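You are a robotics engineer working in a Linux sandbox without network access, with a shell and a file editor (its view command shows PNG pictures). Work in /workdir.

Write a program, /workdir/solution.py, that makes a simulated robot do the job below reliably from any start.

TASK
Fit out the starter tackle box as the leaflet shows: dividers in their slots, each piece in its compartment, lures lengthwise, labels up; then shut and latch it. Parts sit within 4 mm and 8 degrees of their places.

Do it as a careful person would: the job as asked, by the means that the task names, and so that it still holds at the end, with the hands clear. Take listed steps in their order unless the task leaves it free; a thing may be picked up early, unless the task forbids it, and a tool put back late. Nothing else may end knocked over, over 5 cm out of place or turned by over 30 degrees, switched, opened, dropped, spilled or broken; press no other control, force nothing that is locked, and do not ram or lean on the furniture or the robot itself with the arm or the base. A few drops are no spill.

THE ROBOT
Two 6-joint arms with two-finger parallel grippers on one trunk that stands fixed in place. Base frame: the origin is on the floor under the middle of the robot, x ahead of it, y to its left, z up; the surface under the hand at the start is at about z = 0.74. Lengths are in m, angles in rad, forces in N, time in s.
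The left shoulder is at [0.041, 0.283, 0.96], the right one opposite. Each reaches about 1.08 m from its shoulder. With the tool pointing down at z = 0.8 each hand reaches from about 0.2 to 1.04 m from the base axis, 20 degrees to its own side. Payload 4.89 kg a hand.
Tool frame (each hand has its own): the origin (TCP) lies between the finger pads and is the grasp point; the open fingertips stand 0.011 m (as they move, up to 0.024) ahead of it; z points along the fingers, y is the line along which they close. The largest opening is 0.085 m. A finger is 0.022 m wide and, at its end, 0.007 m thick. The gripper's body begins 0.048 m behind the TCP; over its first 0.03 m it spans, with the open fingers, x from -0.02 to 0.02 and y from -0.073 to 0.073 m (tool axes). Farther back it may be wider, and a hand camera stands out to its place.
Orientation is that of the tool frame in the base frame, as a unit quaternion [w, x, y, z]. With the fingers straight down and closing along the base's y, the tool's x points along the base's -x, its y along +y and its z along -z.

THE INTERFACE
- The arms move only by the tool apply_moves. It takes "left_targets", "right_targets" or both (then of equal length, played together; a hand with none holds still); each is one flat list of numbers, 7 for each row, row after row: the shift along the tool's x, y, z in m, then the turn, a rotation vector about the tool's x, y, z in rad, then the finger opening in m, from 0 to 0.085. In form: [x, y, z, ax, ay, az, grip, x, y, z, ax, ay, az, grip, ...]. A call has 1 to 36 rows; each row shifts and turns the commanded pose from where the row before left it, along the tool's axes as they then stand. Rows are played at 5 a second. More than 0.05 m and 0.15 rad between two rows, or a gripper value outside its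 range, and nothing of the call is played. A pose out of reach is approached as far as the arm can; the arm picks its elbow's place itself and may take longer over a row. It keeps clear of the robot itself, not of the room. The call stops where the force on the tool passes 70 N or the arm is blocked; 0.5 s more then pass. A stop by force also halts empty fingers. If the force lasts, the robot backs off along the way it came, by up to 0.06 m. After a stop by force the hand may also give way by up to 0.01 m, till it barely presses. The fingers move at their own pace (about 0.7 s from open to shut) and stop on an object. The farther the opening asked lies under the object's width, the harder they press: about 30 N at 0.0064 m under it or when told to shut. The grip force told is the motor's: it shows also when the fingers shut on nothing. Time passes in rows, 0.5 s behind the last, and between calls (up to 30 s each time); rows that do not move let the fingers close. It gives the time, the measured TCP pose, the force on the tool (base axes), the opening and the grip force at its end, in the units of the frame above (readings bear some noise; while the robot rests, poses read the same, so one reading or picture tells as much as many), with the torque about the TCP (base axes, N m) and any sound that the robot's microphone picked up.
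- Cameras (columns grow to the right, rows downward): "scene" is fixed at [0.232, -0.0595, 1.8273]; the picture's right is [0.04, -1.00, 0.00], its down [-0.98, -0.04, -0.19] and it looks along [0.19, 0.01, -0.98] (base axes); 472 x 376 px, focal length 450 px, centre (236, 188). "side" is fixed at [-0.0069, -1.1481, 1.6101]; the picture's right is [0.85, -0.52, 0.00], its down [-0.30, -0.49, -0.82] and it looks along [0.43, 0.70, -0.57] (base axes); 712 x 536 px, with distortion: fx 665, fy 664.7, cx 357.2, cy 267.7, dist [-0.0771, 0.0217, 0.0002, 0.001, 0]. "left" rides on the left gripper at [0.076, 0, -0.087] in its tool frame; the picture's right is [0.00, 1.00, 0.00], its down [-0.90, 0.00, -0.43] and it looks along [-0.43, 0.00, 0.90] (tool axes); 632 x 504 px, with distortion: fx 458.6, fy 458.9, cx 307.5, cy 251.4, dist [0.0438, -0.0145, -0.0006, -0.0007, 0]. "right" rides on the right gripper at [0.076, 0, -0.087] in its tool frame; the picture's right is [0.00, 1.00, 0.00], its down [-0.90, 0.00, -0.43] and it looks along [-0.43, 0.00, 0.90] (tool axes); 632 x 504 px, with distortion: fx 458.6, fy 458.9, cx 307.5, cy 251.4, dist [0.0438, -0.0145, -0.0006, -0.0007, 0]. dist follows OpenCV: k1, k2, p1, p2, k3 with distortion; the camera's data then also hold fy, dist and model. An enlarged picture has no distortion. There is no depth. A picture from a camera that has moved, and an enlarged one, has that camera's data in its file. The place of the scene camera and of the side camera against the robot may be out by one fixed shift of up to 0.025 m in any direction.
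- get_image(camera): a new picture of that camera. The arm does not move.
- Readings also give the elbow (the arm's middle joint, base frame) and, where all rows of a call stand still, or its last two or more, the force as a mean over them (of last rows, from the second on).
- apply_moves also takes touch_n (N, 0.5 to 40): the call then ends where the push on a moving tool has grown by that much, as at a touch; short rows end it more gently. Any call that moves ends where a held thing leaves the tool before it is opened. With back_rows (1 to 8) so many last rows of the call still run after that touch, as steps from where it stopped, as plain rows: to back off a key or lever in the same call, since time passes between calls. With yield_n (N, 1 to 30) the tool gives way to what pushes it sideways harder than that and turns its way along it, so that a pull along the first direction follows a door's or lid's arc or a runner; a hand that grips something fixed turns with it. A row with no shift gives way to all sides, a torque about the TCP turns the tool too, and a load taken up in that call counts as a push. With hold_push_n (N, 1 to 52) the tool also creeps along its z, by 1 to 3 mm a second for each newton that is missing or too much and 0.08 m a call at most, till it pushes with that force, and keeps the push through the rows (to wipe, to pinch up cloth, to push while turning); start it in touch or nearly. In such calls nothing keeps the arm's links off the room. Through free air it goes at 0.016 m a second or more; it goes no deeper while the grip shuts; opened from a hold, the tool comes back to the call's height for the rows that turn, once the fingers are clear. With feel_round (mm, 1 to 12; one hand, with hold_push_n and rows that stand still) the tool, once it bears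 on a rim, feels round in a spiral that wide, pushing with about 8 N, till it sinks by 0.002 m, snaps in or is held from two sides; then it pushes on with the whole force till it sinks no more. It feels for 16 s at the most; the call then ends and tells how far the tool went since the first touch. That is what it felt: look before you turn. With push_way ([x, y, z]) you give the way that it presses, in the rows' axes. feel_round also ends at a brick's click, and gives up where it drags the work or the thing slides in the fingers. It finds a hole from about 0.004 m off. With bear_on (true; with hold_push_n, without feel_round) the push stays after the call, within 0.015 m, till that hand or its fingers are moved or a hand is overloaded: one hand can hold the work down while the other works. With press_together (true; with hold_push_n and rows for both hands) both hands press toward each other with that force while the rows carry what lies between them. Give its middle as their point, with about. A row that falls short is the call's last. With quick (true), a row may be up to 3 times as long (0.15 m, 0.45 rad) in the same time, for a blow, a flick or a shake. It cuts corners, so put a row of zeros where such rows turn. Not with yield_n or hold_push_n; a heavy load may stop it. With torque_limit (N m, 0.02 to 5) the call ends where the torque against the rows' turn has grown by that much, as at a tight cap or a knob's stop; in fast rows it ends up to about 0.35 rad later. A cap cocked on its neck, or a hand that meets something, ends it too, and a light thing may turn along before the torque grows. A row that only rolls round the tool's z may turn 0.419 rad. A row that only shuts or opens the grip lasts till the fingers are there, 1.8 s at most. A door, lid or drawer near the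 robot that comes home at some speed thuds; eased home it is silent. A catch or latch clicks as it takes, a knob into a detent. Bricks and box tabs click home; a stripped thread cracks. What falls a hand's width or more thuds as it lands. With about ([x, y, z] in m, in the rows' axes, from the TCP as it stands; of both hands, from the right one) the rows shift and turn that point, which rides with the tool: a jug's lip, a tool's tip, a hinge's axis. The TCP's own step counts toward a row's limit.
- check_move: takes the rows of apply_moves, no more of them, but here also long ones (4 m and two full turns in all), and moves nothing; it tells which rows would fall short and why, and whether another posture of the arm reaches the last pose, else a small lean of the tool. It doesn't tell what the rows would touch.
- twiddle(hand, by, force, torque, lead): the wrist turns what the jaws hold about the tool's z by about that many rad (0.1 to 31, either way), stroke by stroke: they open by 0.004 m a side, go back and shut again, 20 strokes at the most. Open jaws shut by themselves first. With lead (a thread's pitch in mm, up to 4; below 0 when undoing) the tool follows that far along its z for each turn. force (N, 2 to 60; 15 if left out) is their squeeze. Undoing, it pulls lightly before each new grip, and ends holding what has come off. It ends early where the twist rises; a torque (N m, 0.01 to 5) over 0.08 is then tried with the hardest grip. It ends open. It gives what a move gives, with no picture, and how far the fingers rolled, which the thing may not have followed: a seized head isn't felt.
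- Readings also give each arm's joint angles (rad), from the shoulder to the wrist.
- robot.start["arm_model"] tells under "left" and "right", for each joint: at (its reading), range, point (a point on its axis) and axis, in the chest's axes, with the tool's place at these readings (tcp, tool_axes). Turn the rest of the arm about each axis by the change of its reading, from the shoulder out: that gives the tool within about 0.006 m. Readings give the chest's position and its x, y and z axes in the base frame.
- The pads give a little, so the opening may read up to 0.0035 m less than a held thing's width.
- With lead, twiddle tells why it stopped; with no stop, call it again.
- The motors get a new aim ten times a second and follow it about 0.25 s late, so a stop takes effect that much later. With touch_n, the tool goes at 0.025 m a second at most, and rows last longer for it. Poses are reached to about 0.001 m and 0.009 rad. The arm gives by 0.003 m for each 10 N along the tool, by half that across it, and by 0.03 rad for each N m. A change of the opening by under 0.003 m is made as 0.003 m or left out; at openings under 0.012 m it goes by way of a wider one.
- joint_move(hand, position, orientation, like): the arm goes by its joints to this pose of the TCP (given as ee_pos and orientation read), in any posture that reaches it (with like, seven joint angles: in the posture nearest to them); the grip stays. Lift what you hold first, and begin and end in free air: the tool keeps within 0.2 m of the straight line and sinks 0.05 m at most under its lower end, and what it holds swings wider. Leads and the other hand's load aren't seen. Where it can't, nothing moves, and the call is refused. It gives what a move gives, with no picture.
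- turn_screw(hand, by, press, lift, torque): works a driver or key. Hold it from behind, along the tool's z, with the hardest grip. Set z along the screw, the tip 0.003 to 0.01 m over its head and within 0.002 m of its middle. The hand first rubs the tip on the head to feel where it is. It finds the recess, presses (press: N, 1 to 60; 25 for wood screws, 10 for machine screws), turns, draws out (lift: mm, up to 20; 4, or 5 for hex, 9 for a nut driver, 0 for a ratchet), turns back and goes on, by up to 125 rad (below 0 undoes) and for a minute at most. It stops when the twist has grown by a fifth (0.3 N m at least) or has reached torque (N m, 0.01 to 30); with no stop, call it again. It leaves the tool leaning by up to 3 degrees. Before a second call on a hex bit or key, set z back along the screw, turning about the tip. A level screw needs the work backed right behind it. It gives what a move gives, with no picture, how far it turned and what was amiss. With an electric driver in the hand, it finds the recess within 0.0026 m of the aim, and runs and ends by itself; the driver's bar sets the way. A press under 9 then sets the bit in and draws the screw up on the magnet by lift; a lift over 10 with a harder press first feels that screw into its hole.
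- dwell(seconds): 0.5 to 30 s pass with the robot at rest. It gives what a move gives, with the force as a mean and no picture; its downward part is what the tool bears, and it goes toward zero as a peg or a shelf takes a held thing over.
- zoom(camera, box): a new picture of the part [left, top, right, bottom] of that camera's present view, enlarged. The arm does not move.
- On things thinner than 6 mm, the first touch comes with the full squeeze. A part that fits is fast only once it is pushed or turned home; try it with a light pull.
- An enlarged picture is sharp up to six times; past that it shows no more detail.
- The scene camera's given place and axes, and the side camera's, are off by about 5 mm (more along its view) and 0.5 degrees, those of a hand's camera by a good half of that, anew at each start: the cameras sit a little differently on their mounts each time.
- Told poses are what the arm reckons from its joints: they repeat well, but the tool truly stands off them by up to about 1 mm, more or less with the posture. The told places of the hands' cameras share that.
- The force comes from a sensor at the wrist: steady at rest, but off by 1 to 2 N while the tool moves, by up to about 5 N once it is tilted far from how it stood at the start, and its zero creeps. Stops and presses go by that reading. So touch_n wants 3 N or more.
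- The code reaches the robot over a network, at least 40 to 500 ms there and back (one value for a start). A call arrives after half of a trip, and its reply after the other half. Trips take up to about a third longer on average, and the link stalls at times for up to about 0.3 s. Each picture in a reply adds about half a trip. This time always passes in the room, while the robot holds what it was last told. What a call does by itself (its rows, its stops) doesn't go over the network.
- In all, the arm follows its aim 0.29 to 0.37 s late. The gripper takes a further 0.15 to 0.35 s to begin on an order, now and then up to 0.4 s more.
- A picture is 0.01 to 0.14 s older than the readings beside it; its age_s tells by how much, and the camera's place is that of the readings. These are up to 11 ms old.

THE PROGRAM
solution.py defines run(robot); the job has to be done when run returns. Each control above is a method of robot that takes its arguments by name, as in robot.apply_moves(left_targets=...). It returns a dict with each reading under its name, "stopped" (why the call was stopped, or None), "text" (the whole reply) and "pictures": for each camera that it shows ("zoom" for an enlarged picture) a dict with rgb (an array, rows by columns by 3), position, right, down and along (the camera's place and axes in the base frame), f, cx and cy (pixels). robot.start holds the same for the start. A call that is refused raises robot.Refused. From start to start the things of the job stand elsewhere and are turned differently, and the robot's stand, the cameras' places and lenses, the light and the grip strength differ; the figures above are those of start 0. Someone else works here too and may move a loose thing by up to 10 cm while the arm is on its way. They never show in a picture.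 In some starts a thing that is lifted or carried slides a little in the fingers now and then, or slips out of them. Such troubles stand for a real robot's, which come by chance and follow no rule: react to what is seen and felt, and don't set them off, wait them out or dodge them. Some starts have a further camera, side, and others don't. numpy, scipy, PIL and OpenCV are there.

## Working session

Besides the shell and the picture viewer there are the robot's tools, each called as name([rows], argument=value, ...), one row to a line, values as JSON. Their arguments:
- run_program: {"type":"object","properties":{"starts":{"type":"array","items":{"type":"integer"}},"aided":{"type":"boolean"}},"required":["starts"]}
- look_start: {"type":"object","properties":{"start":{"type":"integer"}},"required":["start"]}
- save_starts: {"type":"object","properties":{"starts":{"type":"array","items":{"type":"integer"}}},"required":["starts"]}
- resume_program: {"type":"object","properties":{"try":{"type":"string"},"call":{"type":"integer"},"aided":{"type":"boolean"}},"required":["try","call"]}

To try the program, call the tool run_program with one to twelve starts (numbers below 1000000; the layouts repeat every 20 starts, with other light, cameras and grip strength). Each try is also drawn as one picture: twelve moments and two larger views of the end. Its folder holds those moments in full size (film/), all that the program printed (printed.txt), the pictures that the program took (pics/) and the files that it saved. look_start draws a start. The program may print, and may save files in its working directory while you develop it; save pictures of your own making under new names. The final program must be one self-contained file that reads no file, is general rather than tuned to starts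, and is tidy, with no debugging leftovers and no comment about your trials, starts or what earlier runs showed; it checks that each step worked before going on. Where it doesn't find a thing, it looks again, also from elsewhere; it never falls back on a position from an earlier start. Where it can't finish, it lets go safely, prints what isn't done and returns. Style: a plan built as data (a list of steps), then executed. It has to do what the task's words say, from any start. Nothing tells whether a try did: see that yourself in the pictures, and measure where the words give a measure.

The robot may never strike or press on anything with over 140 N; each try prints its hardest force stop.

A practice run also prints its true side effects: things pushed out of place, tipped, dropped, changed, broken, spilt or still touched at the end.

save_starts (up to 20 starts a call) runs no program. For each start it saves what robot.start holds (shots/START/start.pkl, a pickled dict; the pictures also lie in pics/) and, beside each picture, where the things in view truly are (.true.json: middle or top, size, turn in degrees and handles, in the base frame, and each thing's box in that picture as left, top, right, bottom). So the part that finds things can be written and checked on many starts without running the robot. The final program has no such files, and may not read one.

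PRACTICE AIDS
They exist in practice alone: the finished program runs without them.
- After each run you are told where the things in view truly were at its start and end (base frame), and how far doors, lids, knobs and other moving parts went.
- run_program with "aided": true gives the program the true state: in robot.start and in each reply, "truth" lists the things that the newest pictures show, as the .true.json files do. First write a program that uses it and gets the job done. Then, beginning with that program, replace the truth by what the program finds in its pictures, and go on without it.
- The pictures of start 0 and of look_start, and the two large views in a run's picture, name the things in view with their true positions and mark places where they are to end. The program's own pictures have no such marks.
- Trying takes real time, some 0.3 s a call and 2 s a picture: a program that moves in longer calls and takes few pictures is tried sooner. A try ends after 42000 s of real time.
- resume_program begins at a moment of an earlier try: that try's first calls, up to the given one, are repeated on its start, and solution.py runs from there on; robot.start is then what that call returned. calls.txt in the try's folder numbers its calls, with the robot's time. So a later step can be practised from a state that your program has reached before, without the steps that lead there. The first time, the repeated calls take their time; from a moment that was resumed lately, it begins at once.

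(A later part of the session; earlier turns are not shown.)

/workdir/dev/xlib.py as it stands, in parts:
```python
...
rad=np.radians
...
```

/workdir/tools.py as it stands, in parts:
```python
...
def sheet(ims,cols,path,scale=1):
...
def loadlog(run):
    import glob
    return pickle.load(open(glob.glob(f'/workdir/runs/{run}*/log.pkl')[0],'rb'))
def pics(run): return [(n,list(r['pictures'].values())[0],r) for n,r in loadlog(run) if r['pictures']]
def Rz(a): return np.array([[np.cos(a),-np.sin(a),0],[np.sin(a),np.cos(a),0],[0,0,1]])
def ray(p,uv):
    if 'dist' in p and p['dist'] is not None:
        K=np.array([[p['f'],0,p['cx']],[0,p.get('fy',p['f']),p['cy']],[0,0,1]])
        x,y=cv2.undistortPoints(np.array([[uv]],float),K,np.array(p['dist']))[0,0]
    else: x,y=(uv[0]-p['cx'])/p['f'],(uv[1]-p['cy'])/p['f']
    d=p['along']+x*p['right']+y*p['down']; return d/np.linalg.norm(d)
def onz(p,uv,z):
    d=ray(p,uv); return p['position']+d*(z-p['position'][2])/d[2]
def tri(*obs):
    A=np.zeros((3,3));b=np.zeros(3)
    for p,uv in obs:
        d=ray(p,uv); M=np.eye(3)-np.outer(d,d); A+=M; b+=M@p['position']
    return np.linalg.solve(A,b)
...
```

run_program(starts=[0], aided=true)

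```text
start 0: the program ran to its end; ended at 44 s after 26 calls; force stops 0; side effects: none; picture: runs/007_start0/film.png
truly, at the start (base frame, m): starter tackle box middle [0.495, -0.094, 0.76], turned -110.0 degrees; divider middle [0.53, 0.255, 0.762], turned -90.0 degrees; divider middle [0.53, 0.221, 0.762], turned -90.0 degrees; divider middle [0.53, 0.187, 0.762], turned -90.0 degrees; divider middle [0.53, 0.153, 0.762], turned -90.0 degrees; divider middle [0.53, 0.119, 0.762], turned -90.0 degrees; divider middle [0.53, 0.085, 0.762], turned -90.0 degrees; leader spool middle [0.417, 0.203, 0.749], turned 67.0 degrees; popper middle [0.588, -0.505, 0.749], turned 14.0 degrees; split shot tin middle [0.385, 0.097, 0.75], turned -139.0 degrees; bead jar middle [0.615, 0.186, 0.754], turned -73.0 degrees; bobber middle [0.614, -0.281, 0.756], turned -121.0 degrees; crankbait middle [0.452, -0.296, 0.748], turned 112.0 degrees; crankbait middle [0.313, -0.195, 0.748], turned -27.0 degrees; cannonball sinker middle [0.465, -0.431, 0.753], turned -106.0 degrees; hook tin middle [0.305, 0.007, 0.75], turned -106.0 degrees
truly, at the end (base frame, m): starter tackle box middle [0.495, -0.094, 0.76], turned -110.0 degrees; divider middle [0.53, 0.255, 0.762], turned -90.0 degrees; divider middle [0.53, 0.221, 0.762], turned -90.0 degrees; divider middle [0.53, 0.187, 0.762], turned -90.0 degrees; divider middle [0.53, 0.153, 0.762], turned -90.0 degrees; divider middle [0.53, 0.119, 0.762], turned -90.0 degrees; divider middle [0.53, 0.085, 0.762], turned -90.0 degrees; leader spool middle [0.417, 0.203, 0.749], turned 67.0 degrees; popper middle [0.588, -0.505, 0.749], turned 14.0 degrees; split shot tin middle [0.385, 0.097, 0.75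], turned -139.0 degrees; bead jar middle [0.615, 0.186, 0.754], turned -73.0 degrees; bobber middle [0.614, -0.281, 0.756], turned -121.0 degrees; crankbait middle [0.452, -0.296, 0.748], turned 112.0 degrees; crankbait middle [0.313, -0.195, 0.748], turned -27.0 degrees; cannonball sinker middle [0.465, -0.431, 0.753], turned -106.0 degrees; hook tin middle [0.305, 0.007, 0.75], turned -106.0 degrees
left t 2.2 p [0.5001 0.4495 1.1004] err [ 0.1 -0.5  0.4] [-2.  0.  0.] F [-0.2, 0.4, -0.3] M [-0.07, -0.05, 0.01] gap 0.0852 0.1 None [] 1.5
right t 5.2 p [ 0.5297 -0.4003  1.2442] err [ 0.1 -0.3 -0.2] [ 3.5 -2.2  4.5] F [0.4, 0.3, 0.4] M [-0.02, 0.07, -0.02] gap 0.0852 0.0 None [] 2.1
right t 8.0 p [ 0.6249 -0.2358  1.2683] err [-0.2  0.   0.1] [ 0.1 -1.1  1.3] F [0.1, 0.0, 0.1] M [0.01, 0.01, -0.01] gap 0.0852 0.1 None [] 1.8
right t 10.1 p [ 0.7427 -0.3596  1.2453] err [-40.4  40.4   7.1] [ -35.2 -110.1 -169.1] F [-0.2, -0.3, 0.4] M [0.03, -0.04, 0.0] gap 0.0852 0.1 None [] 1.2
right t 13.4 p [ 0.5221 -0.0724  1.0691] err [ 22.1  77.6 -30.9] [ -40.1 -110.2 -176.4] F [0.1, -0.3, 0.4] M [0.07, 0.02, -0.01] gap 0.0852 0.1 None [] 2.4
left t 17.4 p [0.5005 0.1486 1.2541] err [ 0.5 -0.1 -0.1] [-3.9 -0.6  5.1] F [-1.4, 0.1, 0.0] M [0.04, -0.09, 0.14] gap 0.0852 0.1 None [] 2.6
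right t 21.4 p [ 0.5225 -0.0723  1.0692] err [ 22.5  77.7 -30.8] [ -36.8 -107.7 -175.7] F [0.5, 0.0, 0.4] M [0.01, 0.09, 0.0] gap 0.0852 0.0 None [] 2.3
right t 23.4 p [ 0.5225 -0.0723  1.0692] err [ 22.5  77.7 -30.8] [ -36.8 -107.7 -175.7] F [0.9, -0.3, 0.5] M [0.06, 0.14, 0.0] gap 0.0852 0.0 None [] 1.3
right t 26.1 p [ 0.5225 -0.0723  1.0692] err [ 22.5  77.7 -30.8] [ -36.8 -107.7 -175.7] F [0.4, -0.2, 0.1] M [0.04, 0.07, 0.0] gap 0.0452 0.1 None [] 1.9
right t 29.1 p [ 0.5225 -0.0723  1.0692] err [ 22.5  77.7 -30.8] [ -36.8 -107.7 -175.7] F [0.5, -0.2, 0.0] M [0.03, 0.08, 0.0] gap 0.0204 0.1 None [] 1.5
right t 31.7 p [ 0.5225 -0.0723  1.0692] err [ 22.5  77.7 -30.8] [ -36.8 -107.7 -175.7] F [0.4, -0.2, -0.2] M [0.03, 0.08, 0.0] gap 0.0024 0.1 None [] 1.4
right t 35.1 p [ 0.4709 -0.3681  1.0775] err [-29.1  81.9 -22.5] [ -36.1 -106.2 -172.3] F [0.5, 0.2, -0.3] M [-0.03, 0.07, -0.02] gap 0.0852 0.1 None [] 2.1
left t 38.5 p [0.4999 0.2997 1.1003] err [-0.1 -0.3  0.3] [0. 2. 4.] F [0.4, -0.6, 0.0] M [0.1, 0.03, 0.02] gap 0.0852 0.1 None [] 2.7
left t 42.0 p [0.4236 0.1257 0.9857] err [-0.2 -0.2  0.1] [-0.3  3.2 -1.1] F [-0.3, 0.3, -0.3] M [-0.02, -0.01, 0.03] gap 0.0852 0.1 None [] 2.6
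left t 44.0 p [0.4238 0.1255 0.8861] err [ 0.  -0.4  0.5] [ 1.2  4.4 -1.6] F [-1.3, 0.4, 0.1] M [0.0, -0.12, 0.11] gap 0.0852 0.1 None [] 1.7
```

```bash
cd /workdir; python3 -c "
from tools import *
P=pics('007')
print([p[0] for p in P])
sheet([p[1]['rgb'] for k,p in enumerate(P) if k in(0,1,2,3,4,5,8,9,10)],3,'v/a.png')
"
```

```text
['leaf0', 'leaf1', 'leaf2', 'g0', 'g', 'g', 'gz', 'g', 'g', 'l', 'lz']
```

View /workdir/v/a.png

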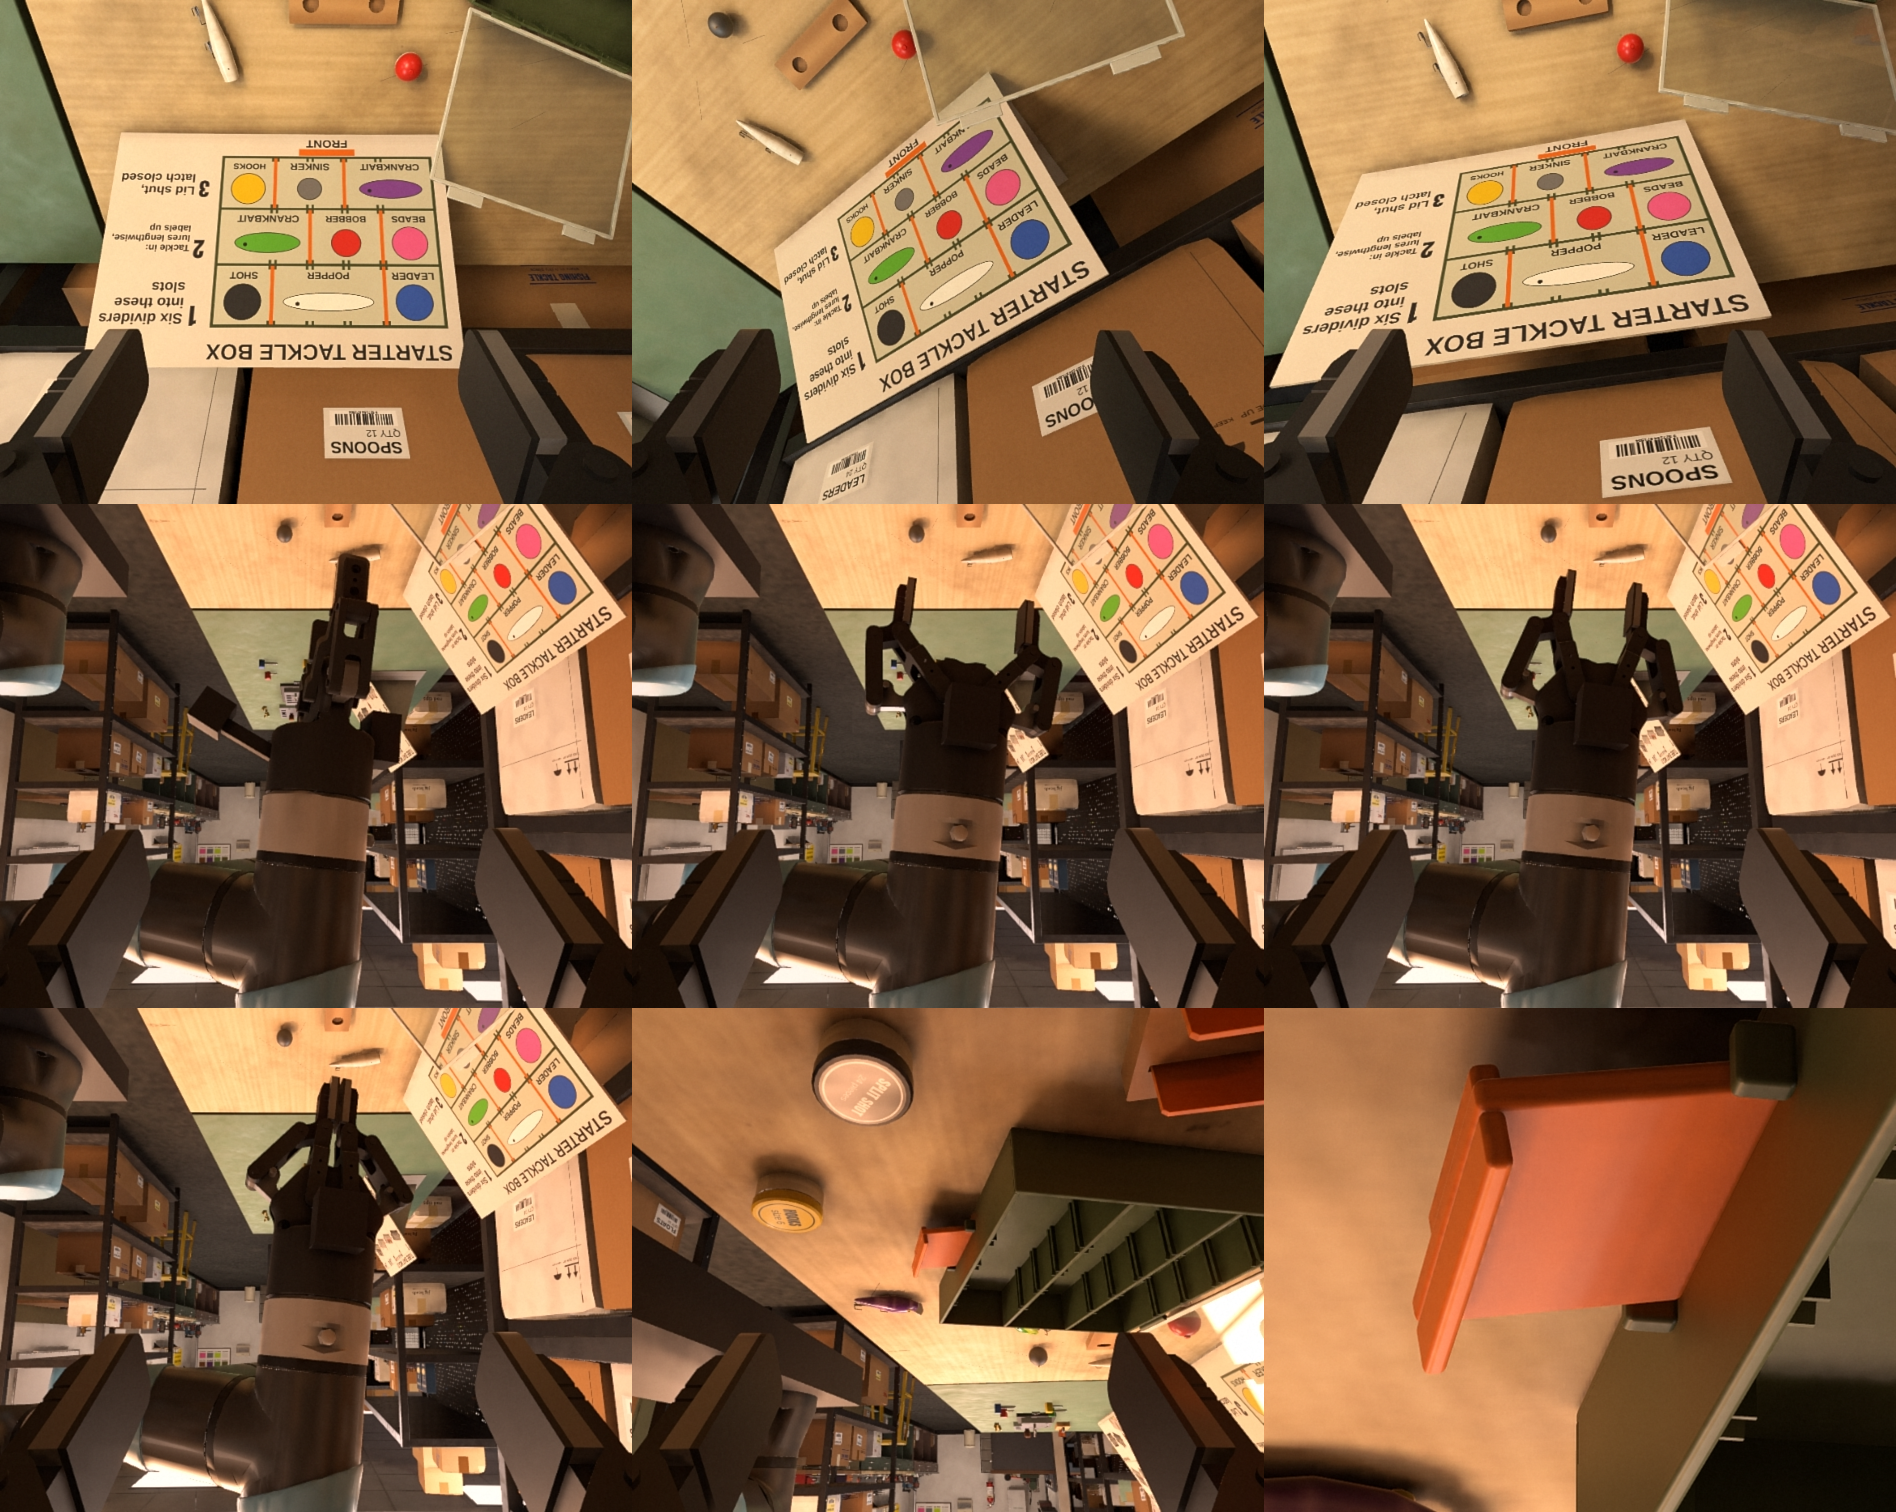

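```bash
cd /workdir; cat > dev/m1.py <<'E'
from tools import *
from scipy.spatial.transform import Rotation as Rot
np.set_printoptions(precision=3,suppress=True)
P=pics('007'); L=[p[1] for p in P]
A,B,C=L[:3]
o=lambda a,b,c:[(A,a),(B,(b[0]-632,b[1]))]+([(C,(c[0]-1264,c[1]))] if c else [])
for n,a,b,c in [('blue',(414,302),(1030,240),(1686,258)),('pink',(410,243),(1003,186),(1669,206)),('purple',(391,189),(967,151),(1639,167)),('red',(346,243),(949,225),(1594,218)),('green',(267,242),(891,265),(1504,232)),('yellow',(248,188),(862,232),(1485,193)),('black',(242,302),(891,327),(1474,289)),('grey',(309,188),(904,199),(1550,182)),
  ('bl',(443,135),(990,72),(1685,120)),('br',(121,132),(774,247),(1362,174)),('tl',(464,368),(1108,272),(1771,319)),('spoon',(381,458),(1085,423),(1731,484)),('spoon2',(324,408),(1031,388),(1600,440)),('white',(248,368),(966,372),(1497,404))]:
    print(n,tri(*o(a,b,c)))
print('table far', onz(A,(540,263),.74), 'right edge',onz(A,(60,150),.74))
# gripper outline in tool frame
def tool(k,uv,axis):
    r=P[k][2]; p=L[k]
    q=np.array(Q[k]); R=Rot.from_quat([q[1],q[2],q[3],q[0]]).as_matrix(); t=np.array([0.5225,-0.0723,1.0692])
    d=ray(p,uv); n=R[:,axis]; s=((t-p['position'])@n)/(d@n)
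    return (R.T@(p['position']+s*d-t)*1000).round(0)
D=np.diag([-1.,1,-1]); E=Rot.from_rotvec([-.0368,-.1077,-.1757]).as_matrix()
def q(R): a=Rot.from_matrix(R).as_quat(); return [a[3],*a[:3]]
Q={3:q(E@D)}; Q.update({k:q(E@Rz(np.pi/2)@D) for k in range(4,9)})
for uv in [(209,687),(188,714),(219,741),(236,705),(268,755),(401,715),(402,760),(370,712),(372,775),(272,735),(266,790),(366,797),(256,860),(362,866),(248,960),(358,960),(180,862),(180,995)]: print('xz',uv,tool(3,(uv[0],uv[1]-504),1))
for k,x0,y0,pts in [(4,632,504,[(910,577),(895,620),(872,624),(866,708),(1040,602),(1041,640),(1062,655),(1053,730)]),(5,1264,504,[(1568,570),(1554,612),(1531,617),(1501,690),(1641,583),(1648,622),(1667,637),(1677,722)]),(8,0,1008,[(326,1077),(315,1118),(293,1122),(246,1180),(352,1080),(358,1122),(378,1133),(413,1198)])]:
    print(k,[tool(k,(u-x0,v-y0),0)[1:].tolist() for u,v in pts])
Z=L[10]; P4={n:p for n,p,r in pics('004')}
b=lambda X: (1000*Rz(np.radians(110))@(X-[.495,-.094,.74])).round(1)
def onu(uv,u):
    n=Rz(np.radians(-110))[:,0]; t=np.array([.495,-.094,.74])+n*u; d=ray(Z,(uv[0]-1264,uv[1]-1008)); return b(Z['position']+d*((t-Z['position'])@n)/(d@n))
for uv in [(1472,1068),(1475,1108),(1735,1050),(1735,1092),(1478,1115),(1487,1165),(1512,1165),(1503,1112)]: print('latch',uv,onu(uv,-.0285))
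for uv in [(1735,1020),(1795,1020),(1735,1070),(1795,1075)]: print('knuckle',uv,onu(uv,-.034))
E
python3 -c "exec(open('dev/m1.py').read())"; python3 -c "
from tools import *
P=pics('007'); Image.fromarray((255*(P[6][1]['rgb']/255.)**.5).astype(np.uint8)).save('v/a.png')"
```

```text
blue [ 0.818 -0.275  0.941]
pink [ 0.782 -0.274  0.877]
purple [ 0.745 -0.293  0.815]
red [ 0.781 -0.352  0.879]
green [ 0.781 -0.447  0.876]
yellow [ 0.745 -0.473  0.815]
black [ 0.817 -0.473  0.942]
grey [ 0.745 -0.396  0.813]
bl [ 0.706 -0.223  0.748]
br [ 0.704 -0.642  0.742]
tl [ 0.858 -0.226  1.002]
spoon [ 0.924 -0.307  1.082]
spoon2 [ 0.959 -0.377  0.991]
white [ 0.959 -0.478  0.922]
table far [ 0.936 -0.015  0.74 ] right edge [ 0.733 -0.732  0.74 ]
xz (209, 687) [ 86.   0. -77.]
xz (188, 714) [  97.    0. -100.]
xz (219, 741) [  73.    0. -116.]
xz (236, 705) [ 65.   0. -87.]
xz (268, 755) [  38.    0. -121.]
xz (401, 715) [-60.   0. -75.]
xz (402, 760) [ -63.   -0. -110.]
xz (370, 712) [-35.   0. -77.]
xz (372, 775) [ -40.    0. -125.]
xz (272, 735) [  37.    0. -106.]
xz (266, 790) [  36.    0. -146.]
xz (366, 797) [ -37.    0. -142.]
xz (256, 860) [  37.    0. -194.]
xz (362, 866) [ -38.   -0. -191.]
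xz (248, 960) [  34.    0. -257.]
xz (358, 960) [ -40.    0. -252.]
xz (180, 862) [  87.    0. -200.]
xz (180, 995) [  73.    0. -280.]
4 [[47.0, 20.0], [54.0, -18.0], [71.0, -25.0], [66.0, -90.0], [-59.0, 21.0], [-62.0, -12.0], [-81.0, -21.0], [-77.0, -84.0]]
5 [[28.0, 30.0], [35.0, -7.0], [52.0, -15.0], [66.0, -76.0], [-32.0, 32.0], [-40.0, -0.0], [-57.0, -10.0], [-70.0, -79.0]]
8 [[10.0, 32.0], [15.0, -5.0], [32.0, -12.0], [61.0, -64.0], [-11.0, 34.0], [-19.0, -1.0], [-36.0, -7.0], [-68.0, -56.0]]
latch (1472, 1068) [ -28.5 -128.    15.3]
latch (1475, 1108) [ -28.5 -127.6   20.3]
latch (1735, 1050) [-28.5 -98.    9.9]
latch (1735, 1092) [-28.5 -98.1  15.3]
latch (1478, 1115) [ -28.5 -127.2   21.1]
latch (1487, 1165) [ -28.5 -126.1   27.2]
latch (1512, 1165) [ -28.5 -123.3   26.9]
latch (1503, 1112) [ -28.5 -124.4   20.5]
knuckle (1735, 1020) [-34.  -99.3   9.3]
knuckle (1795, 1020) [-34.  -92.4   8.5]
knuckle (1735, 1070) [-34.  -99.4  15.6]
knuckle (1795, 1075) [-34.  -92.6  15.6]
```

View /workdir/v/a.png

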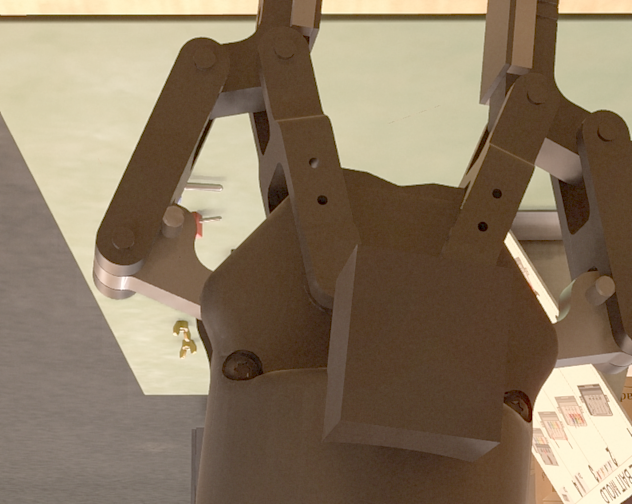

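```bash
cd /workdir; mkdir -p src; cat > src/00_head.py <<'E'
"""Fit out the starter tackle box as its leaflet shows, then shut and latch it.

The job is the list PLAN at the end of the file. Everything is found with the
hand cameras, which are calibrated on the box before the work begins.

A tool pose is six numbers: x, y, z, lean about the base's x and y, and yaw.
Box axes: u to the right, v from the latch to the hinge, z up from the table.
"""
from collections import namedtuple
from itertools import product

import cv2
import numpy as np
from scipy import ndimage
from scipy.optimize import least_squares
from scipy.spatial.transform import Rotation

HANDS = ("left", "right")
TABLE = 0.74
TABLE_DEPTH = 0.69

# The box.
BOX_HALF = np.array([0.110, 0.091])
RIM, FLOOR, WALL = 0.040, 0.004, 0.0025
CHANNELS = {"front": -0.060, "middle": 0.0, "back": 0.060}
SLOTS = {1: -0.054, 2: -0.018, 3: 0.018, 4: 0.054}
HINGE = np.array([0.093, 0.042])
LID_LENGTH, TAB_LENGTH, TAB_U = 0.186, 0.199, 0.070
LID_OPEN = np.radians(136)
LATCH_HINGE = np.array([-0.096, 0.014])
LATCH_LENGTH, LATCH_WIDTH = 0.033, 0.058

# The leaflet on its stand: width, height, and the coloured marks on it
# (depth behind the foot edge, offset to the left of its middle, height).
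LEAFLET_SIZE, LEAFLET_LEAN = (0.42, 0.305), np.radians(30)
LEAFLET_MARKS = {
    "leader spool": (0.113, 0.157, 0.201), "bead jar": (0.077, 0.158, 0.137),
    "purple crankbait": (0.040, 0.139, 0.075), "bobber": (0.077, 0.080, 0.138),
    "green crankbait": (0.077, -0.015, 0.137), "hook tin": (0.040, -0.041, 0.075),
}


class Trouble(Exception):
    """A step did not work out as planned."""


# ---------------------------------------------------------------- geometry

def wrap(angle):
    return (angle + np.pi) % (2 * np.pi) - np.pi


def unit(angle):
    return np.stack([np.cos(angle), np.sin(angle)], -1)


def turn(vector):
    return Rotation.from_rotvec(np.array(vector, float)).as_matrix()


def spin(yaw):
    return turn([0, 0, yaw])


class Frame:
    """A place and a heading on the table."""

    def __init__(self, x, y, yaw):
        self.xy, self.yaw = np.array([x, y], float), float(yaw)
        self.origin, self.axes = np.array([x, y, TABLE]), spin(yaw)

    def world(self, points):
        return self.origin + np.asarray(points, float) @ self.axes.T

    def local(self, points):
        return (np.asarray(points, float) - self.origin) @ self.axes

    def shifted(self, du, dv, dyaw=0.0):
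        return Frame(*self.world([du, dv, 0])[:2], self.yaw + dyaw)


def pose(point, yaw, lean=(0.0, 0.0)):
    """Tool pose; the wrist leans toward the level vector `lean`, by its length in rad."""
    return np.array([*point, -lean[1], lean[0], yaw], float)


def tool_axes(poses):
    poses = np.asarray(poses, float)
    zero = np.zeros(poses.shape[:-1])
    lean = turn(np.stack([poses[..., 3], poses[..., 4], zero], -1))
    return lean @ turn(np.stack([zero, zero, poses[..., 5]], -1)) * [-1, 1, -1]


def pose_of(point, axes):
    up = -axes[:, 2]
    tilt = np.arctan2(np.hypot(up[0], up[1]), up[2])
    lean = tilt * unit(np.arctan2(up[1], up[0]))
    level = turn([lean[1], -lean[0], 0]) @ axes
    return pose(point, np.arctan2(-level[1, 0], -level[0, 0]), lean)


def moved(tool, shift):
    return tool + np.r_[shift, 0, 0, 0]


def backed(tool, distance):
    """The pose drawn back along its fingers."""
    return moved(tool, -distance * tool_axes(tool)[:, 2])


def finger_tip(opening):
    """How far the fingertips stand ahead of the TCP."""
    return 0.0237 - 0.0127 * (opening / 0.085) ** 2.8


def between(waypoints, step=0.048, swing=0.145):
    """Poses along straight lines through the waypoints, the first one left out."""
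    poses = []
    for a, b in zip(waypoints, waypoints[1:]):
        size = max(np.linalg.norm((b - a)[:3]) / step, np.linalg.norm((b - a)[3:]) / swing)
        count = int(np.ceil(size - 1e-6))
        poses += [a + (b - a) * k / count for k in range(1, count + 1)]
    return np.array(poses or [waypoints[-1]])


E
cat > src/10_kin.py <<'E'
# ---------------------------------------------------------------- reach and clearance

Block = namedtuple("Block", "name centre axes half")

BASE = np.array([0.06, -0.42, 0.96])
UPPER_ARM, FOREARM, WRIST_SIDE, WRIST_AHEAD, TOOL_LENGTH = 0.425, 0.392, 0.134, 0.100, 0.242
CAMERA_AT = np.array([0.076, 0.0, -0.087])
CAMERA_PITCH = np.arctan2(0.43, 0.90)
ROLL_LIMIT = 2.95


def mirror(hand):
    return np.array([1.0, 1.0 if hand == "right" else -1.0, 1.0])


def arm_shape(hand, poses):
    """For tool poses: the room left to the arm's limits (rad), the wrist's roll,
    and balls (x, y, z, radius) that cover the links."""
    flip = mirror(hand)
    axes = tool_axes(poses) * flip[:, None]
    x, z = axes[..., 0], axes[..., 2]
    wrist = poses[:, :3] * flip - TOOL_LENGTH * z - BASE
    span = np.maximum(np.hypot(wrist[:, 0], wrist[:, 1]), WRIST_SIDE)
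    pan = np.arctan2(wrist[:, 1], wrist[:, 0]) - np.arcsin(WRIST_SIDE / span)
    out = np.c_[unit(pan), np.zeros(len(pan))]
    side = np.cross([0, 0, 1], out)
    ahead = np.cross(z, side)
    square = np.linalg.norm(ahead, axis=1)
    ahead /= square[:, None] + 1e-9
    knuckle = wrist - WRIST_AHEAD * ahead
    far, high = (knuckle * out).sum(1), knuckle[:, 2]
    bend = np.arccos(np.clip((far ** 2 + high ** 2 - UPPER_ARM ** 2 - FOREARM ** 2)
                             / (2 * UPPER_ARM * FOREARM), -1, 1))
    lift = np.arctan2(far, high) - np.arctan2(FOREARM * np.sin(bend),
                                              UPPER_ARM + FOREARM * np.cos(bend))
    elbow = UPPER_ARM * (np.sin(lift)[:, None] * out + np.cos(lift)[:, None] * [0, 0, 1])
    roll = np.arctan2((np.cross(-ahead, x) * z).sum(1), (-ahead * x).sum(1))
    room = np.min([bend - 0.30, 2.75 - bend, ROLL_LIMIT - abs(roll), square - 0.35,
                   (span - 0.22) * 5], axis=0)
    links = [(0.138 * side, elbow + 0.138 * side, 0.070, 7),
             (elbow, knuckle - 0.127 * side, 0.058, 9),
             (knuckle - 0.127 * side, knuckle + 0.010 * side, 0.053, 4),
             (knuckle - 0.010 * ahead, wrist, 0.053, 4)]
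    balls = [np.c_[(BASE + a + (b - a) * t) * flip, np.full(len(a), radius)]
             for a, b, radius, count in links for t in np.linspace(0, 1, count)]
    return room, roll, np.stack(balls, 1)


def hand_shape(opening):
    """Balls (x, y, z, radius) in the tool frame that cover the gripper and its camera."""
    half, tip = opening / 2, finger_tip(opening)
    balls = [(0, 0, -0.085, 0.038), (0.079, 0, -0.097, 0.030), (0.052, 0, -0.115, 0.022),
             (-0.044, 0, -0.096, 0.030)]
    balls += [(0, 0, z, 0.043) for z in (-0.125, -0.160, -0.195)]
    balls += [(0, 0, z, 0.052) for z in (-0.230, -0.265)]
    for s in (-1, 1):
        knuckle = np.array([0, s * (half + 0.017), tip - 0.047])
        crank = np.array([0, s * 0.056, -0.064 - 0.28 * opening])
        balls += [(*(knuckle + (crank - knuckle) * t), 0.016) for t in (0, 0.35, 0.7, 1)]
        balls += [(x, s * (half + 0.004), tip - z, 0.0045)
                  for x in (-0.007, 0, 0.007) for z in (0.0045, 0.013, 0.021)]
        balls += [(x, s * (half + 0.006), tip - 0.031, 0.007) for x in (-0.005, 0.005)]
    return np.array(balls)


def placed(balls, poses):
    centres = poses[:, None, :3] + np.einsum("nij,kj->nki", tool_axes(poses), balls[:, :3])
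    return np.dstack([centres, np.broadcast_to(balls[:, 3], centres.shape[:2])])


def gap_to_block(balls, block):
    over = abs((balls[..., :3] - block.centre) @ block.axes) - block.half
    distance = np.linalg.norm(np.maximum(over, 0), axis=-1) + np.minimum(over.max(-1), 0)
    return (distance - balls[..., 3]).min(-1)


def gap_between(balls, others):
    distance = np.linalg.norm(balls[..., None, :3] - others[..., None, :, :3], axis=-1)
    return (distance - balls[..., None, 3] - others[..., None, :, 3]).min((-1, -2))


def unwound(hand, tool):
    """The same pose with its yaw counted so that the wrist need not pass its stop."""
    flip = mirror(hand)[1]
    roll = arm_shape(hand, tool[None])[1][0]
    heading = flip * (np.arctan2(flip * tool[1] - BASE[1], tool[0] - BASE[0]) - 0.25 - roll)
    return np.r_[tool[:5], heading + wrap(tool[5] - heading)]


def looking_at(point, distance, yaw, pitch=0.0):
    """The pose that aims the hand's camera at a point, `pitch` off the vertical."""
    tool = pose([0, 0, 0], yaw, (CAMERA_PITCH - pitch) * unit(yaw))
    axes = tool_axes(tool)
    along = axes @ [-np.sin(CAMERA_PITCH), 0, np.cos(CAMERA_PITCH)]
    return moved(tool, np.asarray(point) - distance * along - axes @ CAMERA_AT)


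def upright_block(name, frame, low, high):
    low, high = np.array(low), np.array(high)
    return Block(name, frame.world((low + high) / 2), frame.axes, (high - low) / 2)


def lid_point(angle, u, along, above=0.0):
    """Box coordinates of a point `along` from the hinge and `above` the lid's middle plane."""
    c, s = np.cos(angle), np.sin(angle)
    return np.array([u, HINGE[0] - along * c + above * s, HINGE[1] + along * s + above * c])


def box_blocks(box, lid_angle):
    return [upright_block("box", box, [*-BOX_HALF - 0.002, 0], [*BOX_HALF + 0.002, RIM]),
            upright_block("latch", box, [-0.030, -0.129, 0], [0.030, -0.09, 0.032]),
            Block("lid", box.world(lid_point(lid_angle, 0, TAB_LENGTH / 2)),
                  box.axes @ turn([-lid_angle, 0, 0]), np.array([0.113, TAB_LENGTH / 2, 0.004]))]


def leaflet_blocks(leaflet):
    width, height = LEAFLET_SIZE
    slope = turn([0, LEAFLET_LEAN, 0])
    return [Block("leaflet", leaflet.world(slope @ [0.02, 0, height / 2]), leaflet.axes @ slope,
                  np.array([0.028, width / 2 + 0.008, height / 2 + 0.008]))]


def room_blocks(near_edge):
    room, far_edge = Frame(0, 0, 0), near_edge + TABLE_DEPTH
    return [upright_block("table", room, [near_edge, -2, -0.5], [2, 2, 0]),
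            upright_block("shelf", room, [far_edge, -2, -0.5], [3, 2, 2])]


E
cat > src/30_motion.py <<'E'
# ---------------------------------------------------------------- motion

class Arms:
    """Moves the hands through tool poses and keeps track of where they were told to be."""

    def __init__(self, robot):
        self.robot, self.reading = robot, robot.start
        self.aim = {hand: self.measured(hand) for hand in HANDS}
        self.grip = {hand: min(0.085, self.gap(hand)) for hand in HANDS}
        self.load = {hand: np.zeros((0, 4)) for hand in HANDS}

    def measured(self, hand):
        w, x, y, z = self.reading[hand + "_orientation"]
        axes = Rotation.from_quat([x, y, z, w]).as_matrix()
        return unwound(hand, pose_of(self.reading[hand + "_ee_pos"], axes))

    def gap(self, hand):
        return max(0.0, self.reading[hand + "_finger_gap"])

    def squeeze(self, hand):
        return self.reading[hand + "_finger_force"]

    def force(self, hand):
        return np.array(self.reading[hand + "_wrist_force"])

    def shape(self, hand, poses, opening=None):
        """Room to the arm's limits, and the balls of the links and of the hand with its load."""
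        room, _, links = arm_shape(hand, poses)
        opening = max(self.gap(hand), self.grip[hand]) if opening is None else opening
        return room, links, placed(np.r_[hand_shape(opening), self.load[hand]], poses)

    def clearance(self, hand, poses, blocks, opening=None, partner=None):
        """Least distance, for each pose, to the blocks and to the other arm (at `partner`,
        if given); negative where the pose is out of reach."""
        poses = np.atleast_2d(poses)
        other = other_hand(hand)
        room, links, tool = self.shape(hand, poses, opening)
        balls = np.concatenate([links, tool], 1)
        partner = self.aim[other] if partner is None else partner
        others = np.concatenate(self.shape(other, partner[None])[1:], 1)[0]
        gaps = [gap_to_block(balls, block) for block in blocks]
        gaps.append(gap_between(balls[:, balls[0, :, 3] > 0.006], others[others[:, 3] > 0.006]))
        gaps.append(gap_between(tool[:, :7], links[:, :14]) - 0.01)
        gaps.append(tool[..., 0].min(1) - 0.19)
        return np.where(room > 0, np.min(gaps, axis=0), room - 0.1)

    def play(self, paths, grips=None, rest=0, **options):
        """Plays the hands' poses, a row each, then `rest` still rows. Tells why it stopped."""
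        self.grip.update(grips or {})
        count = max(len(path) for path in paths.values()) + rest
        rows = {}
        for hand, path in paths.items():
            track = np.array([self.aim[hand], *path, *[path[-1]] * (count - len(path))])
            axes = tool_axes(track)
            shifts = np.einsum("nji,nj->ni", axes[:-1], np.diff(track[:, :3], axis=0))
            turns = Rotation.from_matrix(axes[:-1].transpose(0, 2, 1) @ axes[1:]).as_rotvec()
            rows[hand] = np.c_[shifts, turns, np.full(count, self.grip[hand])]
        for first in range(0, count, 36):
            targets = {hand + "_targets": rows[hand][first:first + 36].ravel().tolist()
                       for hand in rows}
            self.reading = self.robot.apply_moves(**targets, **options)
            if self.reading["stopped"]:
                break
        for hand, path in paths.items():
            self.settle(hand, path[-1])
        return self.reading["stopped"]

    def settle(self, hand, goal):
        """After a stop, or short of the goal, the aim is where the tool has got to."""
        here = self.measured(hand)
        here[5] = goal[5] + wrap(here[5] - goal[5]) if abs(wrap(here[5] - goal[5])) < 1 else here[5]
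        pressing = np.linalg.norm(self.force(hand)) > 4 and not self.reading["stopped"]
        self.aim[hand] = np.array(goal)
        if self.reading["stopped"] or np.linalg.norm((here - goal)[:3]) > (0.015 if pressing else 0.003):
            self.aim[hand][:3] = here[:3]
        if np.linalg.norm((here - goal)[3:]) > (0.1 if pressing else 0.02):
            self.aim[hand][3:] = here[3:]

    def line(self, hand, *goals, step=0.048, swing=0.145, grip=None, rest=0, **options):
        """Straight through the goals. Tells why it stopped, if it did."""
        path = between([self.aim[hand], *goals], step, swing)
        return self.play({hand: path}, None if grip is None else {hand: grip}, rest, **options)

    def set_grip(self, hand, opening):
        self.line(hand, self.aim[hand], grip=float(np.clip(opening, 0, 0.085)))

    def route(self, hand, goal, blocks, opening=None):
        """The shortest of some simple ways to the goal that keeps clear of everything."""
        start, goal = self.aim[hand], unwound(hand, goal)
        ends = self.clearance(hand, np.array([start, goal]), blocks, opening)
        if ends[1] < 0:
            return None

        def at(tool, z):
            return np.r_[tool[:2], max(z, tool[2]), tool[3:]]

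        def upright(tool):
            return np.r_[tool[:3], 0, 0, tool[5]]

        ways = [[start, goal]]
        for z in (0.88, 0.93, 0.98, 1.04, 1.10, 1.16):
            a, b = at(start, z), at(goal, z)
            ways += [[start, a, b, goal], [start, a, goal], [start, b, goal]]
            for x, y in product((0.42, 0.58), (-0.1, -0.3)):
                hub = np.r_[x, y * mirror(hand)[1], z, 0, 0]
                ways += [[start, a, np.r_[hub, (a[5] + b[5]) / 2], b, goal],
                         [start, a, np.r_[hub, a[5]], np.r_[hub, b[5]], b, goal]]
            a, b = backed(start, 0.06), backed(goal, 0.06)
            ways.append([start, a, at(upright(a), z), at(upright(b), z), b, goal])
        ways.sort(key=lambda way: len(between(way)))
        for wanted in (0.03, 0.012):
            for way in ways:
                track = between(way, 0.02, 0.1)
                near = np.linalg.norm((track[:, None] - [start, goal]) * [1, 1, 1, 0.1, 0.1, 0.1],
                                      axis=2)
                need = np.minimum(wanted, (ends - 0.002 + 0.15 * near).min(1))
                if (self.clearance(hand, track, blocks, opening) >= need).all():
                    return way
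        return None

    def travel(self, hand, goal, blocks, grip=None, rest=1):
        opening = max(self.gap(hand), grip or 0)
        way = self.route(hand, goal, blocks, opening)
        if way is None:
            raise Trouble(f"no clear way for the {hand} hand")
        stopped = self.line(hand, *way[1:], grip=grip, rest=rest)
        if stopped or np.linalg.norm((self.aim[hand] - way[-1])[:3]) > 0.02:
            raise Trouble(f"the {hand} hand did not get there: {stopped}")


def other_hand(hand):
    return HANDS[hand == "left"]


E
cat > dev/t_kin.py <<'E'
import sys; sys.path.insert(0,'/workdir')
exec(''.join(open('/workdir/src/'+f).read() for f in ('00_head.py','10_kin.py','30_motion.py')))
import tools, time
for n,r in tools.loadlog('007')[:1]+[('s',tools.start(3))]: pass
import re
txt=open('/workdir/runs/003_start0/printed.txt').read()
class R: start=tools.start(3)
A=Arms(R)
for h in HANDS:
    room,roll,links=arm_shape(h,A.aim[h][None]); print(h,A.aim[h],room,roll,links[0,7],R.start[h+'_elbow'],R.start[h+'_joint angles'])
p=pose_of([0.5245,-0.1048,0.9791],Rotation.from_quat([0.168,0.961,0.037,-0.218]).as_matrix())
room,roll,links=arm_shape('right',p[None]); print(p,room,roll,links[0,7],'true 0.548 [0.2032, -0.377, 1.358]', looking_at([.495,-.094,.76],.33,np.radians(-20)))
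blocks=room_blocks(.38)+box_blocks(Frame(.584,-.101,-2.4),LID_OPEN)+leaflet_blocks(Frame(.8,-.45,0))
t=time.time(); print(A.route('left',pose([.7,-.3,.85],2.),blocks),time.time()-t)
t=time.time(); print(np.round(A.route('right',pose([.7,-.35,.85],2.),blocks),2),time.time()-t)
E
python3 dev/t_kin.py
```

```text
left [ 6.47000000e-01  2.53600000e-01  1.05050000e+00  0.00000000e+00
 -0.00000000e+00  4.85722573e-17] [0.65] [0.05479783] [0.17085263 0.41391943 1.37024349 0.058     ] [0.1698, 0.4071, 1.3699] [0.054, 0.264, 0.0, 1.506, 1.772, 1.571, 0.054]
right [ 5.89000000e-01 -2.70500000e-01  1.07350000e+00  0.00000000e+00
  1.99999933e-03 -1.45716772e-16] [0.65] [0.02915784] [ 0.10730642 -0.41862025  1.38235672  0.058     ] [0.1069, -0.412, 1.3819] [0.03, 0.112, 0.0, 1.63, 1.74, 1.571, 0.03]
[ 0.5245     -0.1048      0.9791      0.14916123  0.42007998 -0.34613794] [0.62093794] [0.54692877] [ 0.2048045  -0.38344477  1.35789493  0.058     ] true 0.548 [0.2032, -0.377, 1.358] [ 0.52419562 -0.10462634  0.97873591  0.15244259  0.41883257 -0.34906585]
None 0.0020134449005126953Traceback (most recent call last):
  File "/workdir/dev/t_kin.py", line 15, in <module>
    t=time.time(); print(np.round(A.route('right',pose([.7,-.35,.85],2.),blocks),2),time.time()-t)
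                         ~~~~~~~~^^^^^^^^^^^^^^^^^^^^^^^^^^^^^^^^^^^^^^^^^^^^^^^^^^
    return _wrapfunc(a, 'round', decimals=decimals, out=out)
    return _wrapit(obj, method, *args, **kwds)
    result = getattr(arr, method)(*args, **kwds)
TypeError: unsupported operand type(s) for *: 'NoneType' and 'float'
```

```bash
cd /workdir; cat > dev/c1.py <<'E'
import pickle, time
def run(robot):
    A=Arms(robot); log=[]
    def shot(n,h):
        r=robot.get_image(camera=h); p=r['pictures'][h]
        log.append(dict(name=n,hand=h,pic=p,truth=r['truth'],tool=A.measured(h),gap=A.gap(h)))
    b=[t for t in robot.start['truth'] if 'box' in t['name']][0]
    box=Frame(*b['centre'][:2],np.radians(b['yaw']))
    blocks=box_blocks(box,LID_OPEN)+room_blocks(.24)
    for (x,yl,yr,z,lean) in [(.44,.42,-.48,1.2,.33),(.6,.38,-.42,1.2,.15),(.6,.12,-.2,1.2,.15),(.44,.14,-.18,1.2,.33)]:
        g={'left':pose([x,yl,z],0,(lean,0)),'right':pose([x,yr,z],0,(lean,0))}
        print(A.play({h:between([A.aim[h],g[h]]) for h in HANDS},rest=1),[np.round(A.aim[h]-g[h],3) for h in HANDS])
        for h in HANDS: shot('survey',h)
    park={'left':pose([.42,.45,1.1],0),'right':pose([.42,-.45,1.1],0)}
    A.travel('right',park['right'],blocks)
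    for h in HANDS:
        A.travel(h,pose(box.world([0,0,.28]),A.aim[h][5]),blocks,rest=2); shot('high',h)
        views=sorted([unwound(h,pose(box.world([0,0,.15]),box.yaw+k*np.pi/2)) for k in range(4)],key=lambda p:p[5])
        for v in views:
            try: A.travel(h,v,blocks,rest=2); shot('cal',h)
            except Trouble as e: print(e)
        A.line(h,moved(A.aim[h],[0,0,-.03]),grip=.0,rest=4); shot('closed',h)
        A.travel(h,park[h],blocks,grip=.085)
    pickle.dump(log,open('log.pkl','wb'))
E
cat src/00_head.py src/10_kin.py src/30_motion.py dev/c1.py > solution.py
```

```text
(no output)
```

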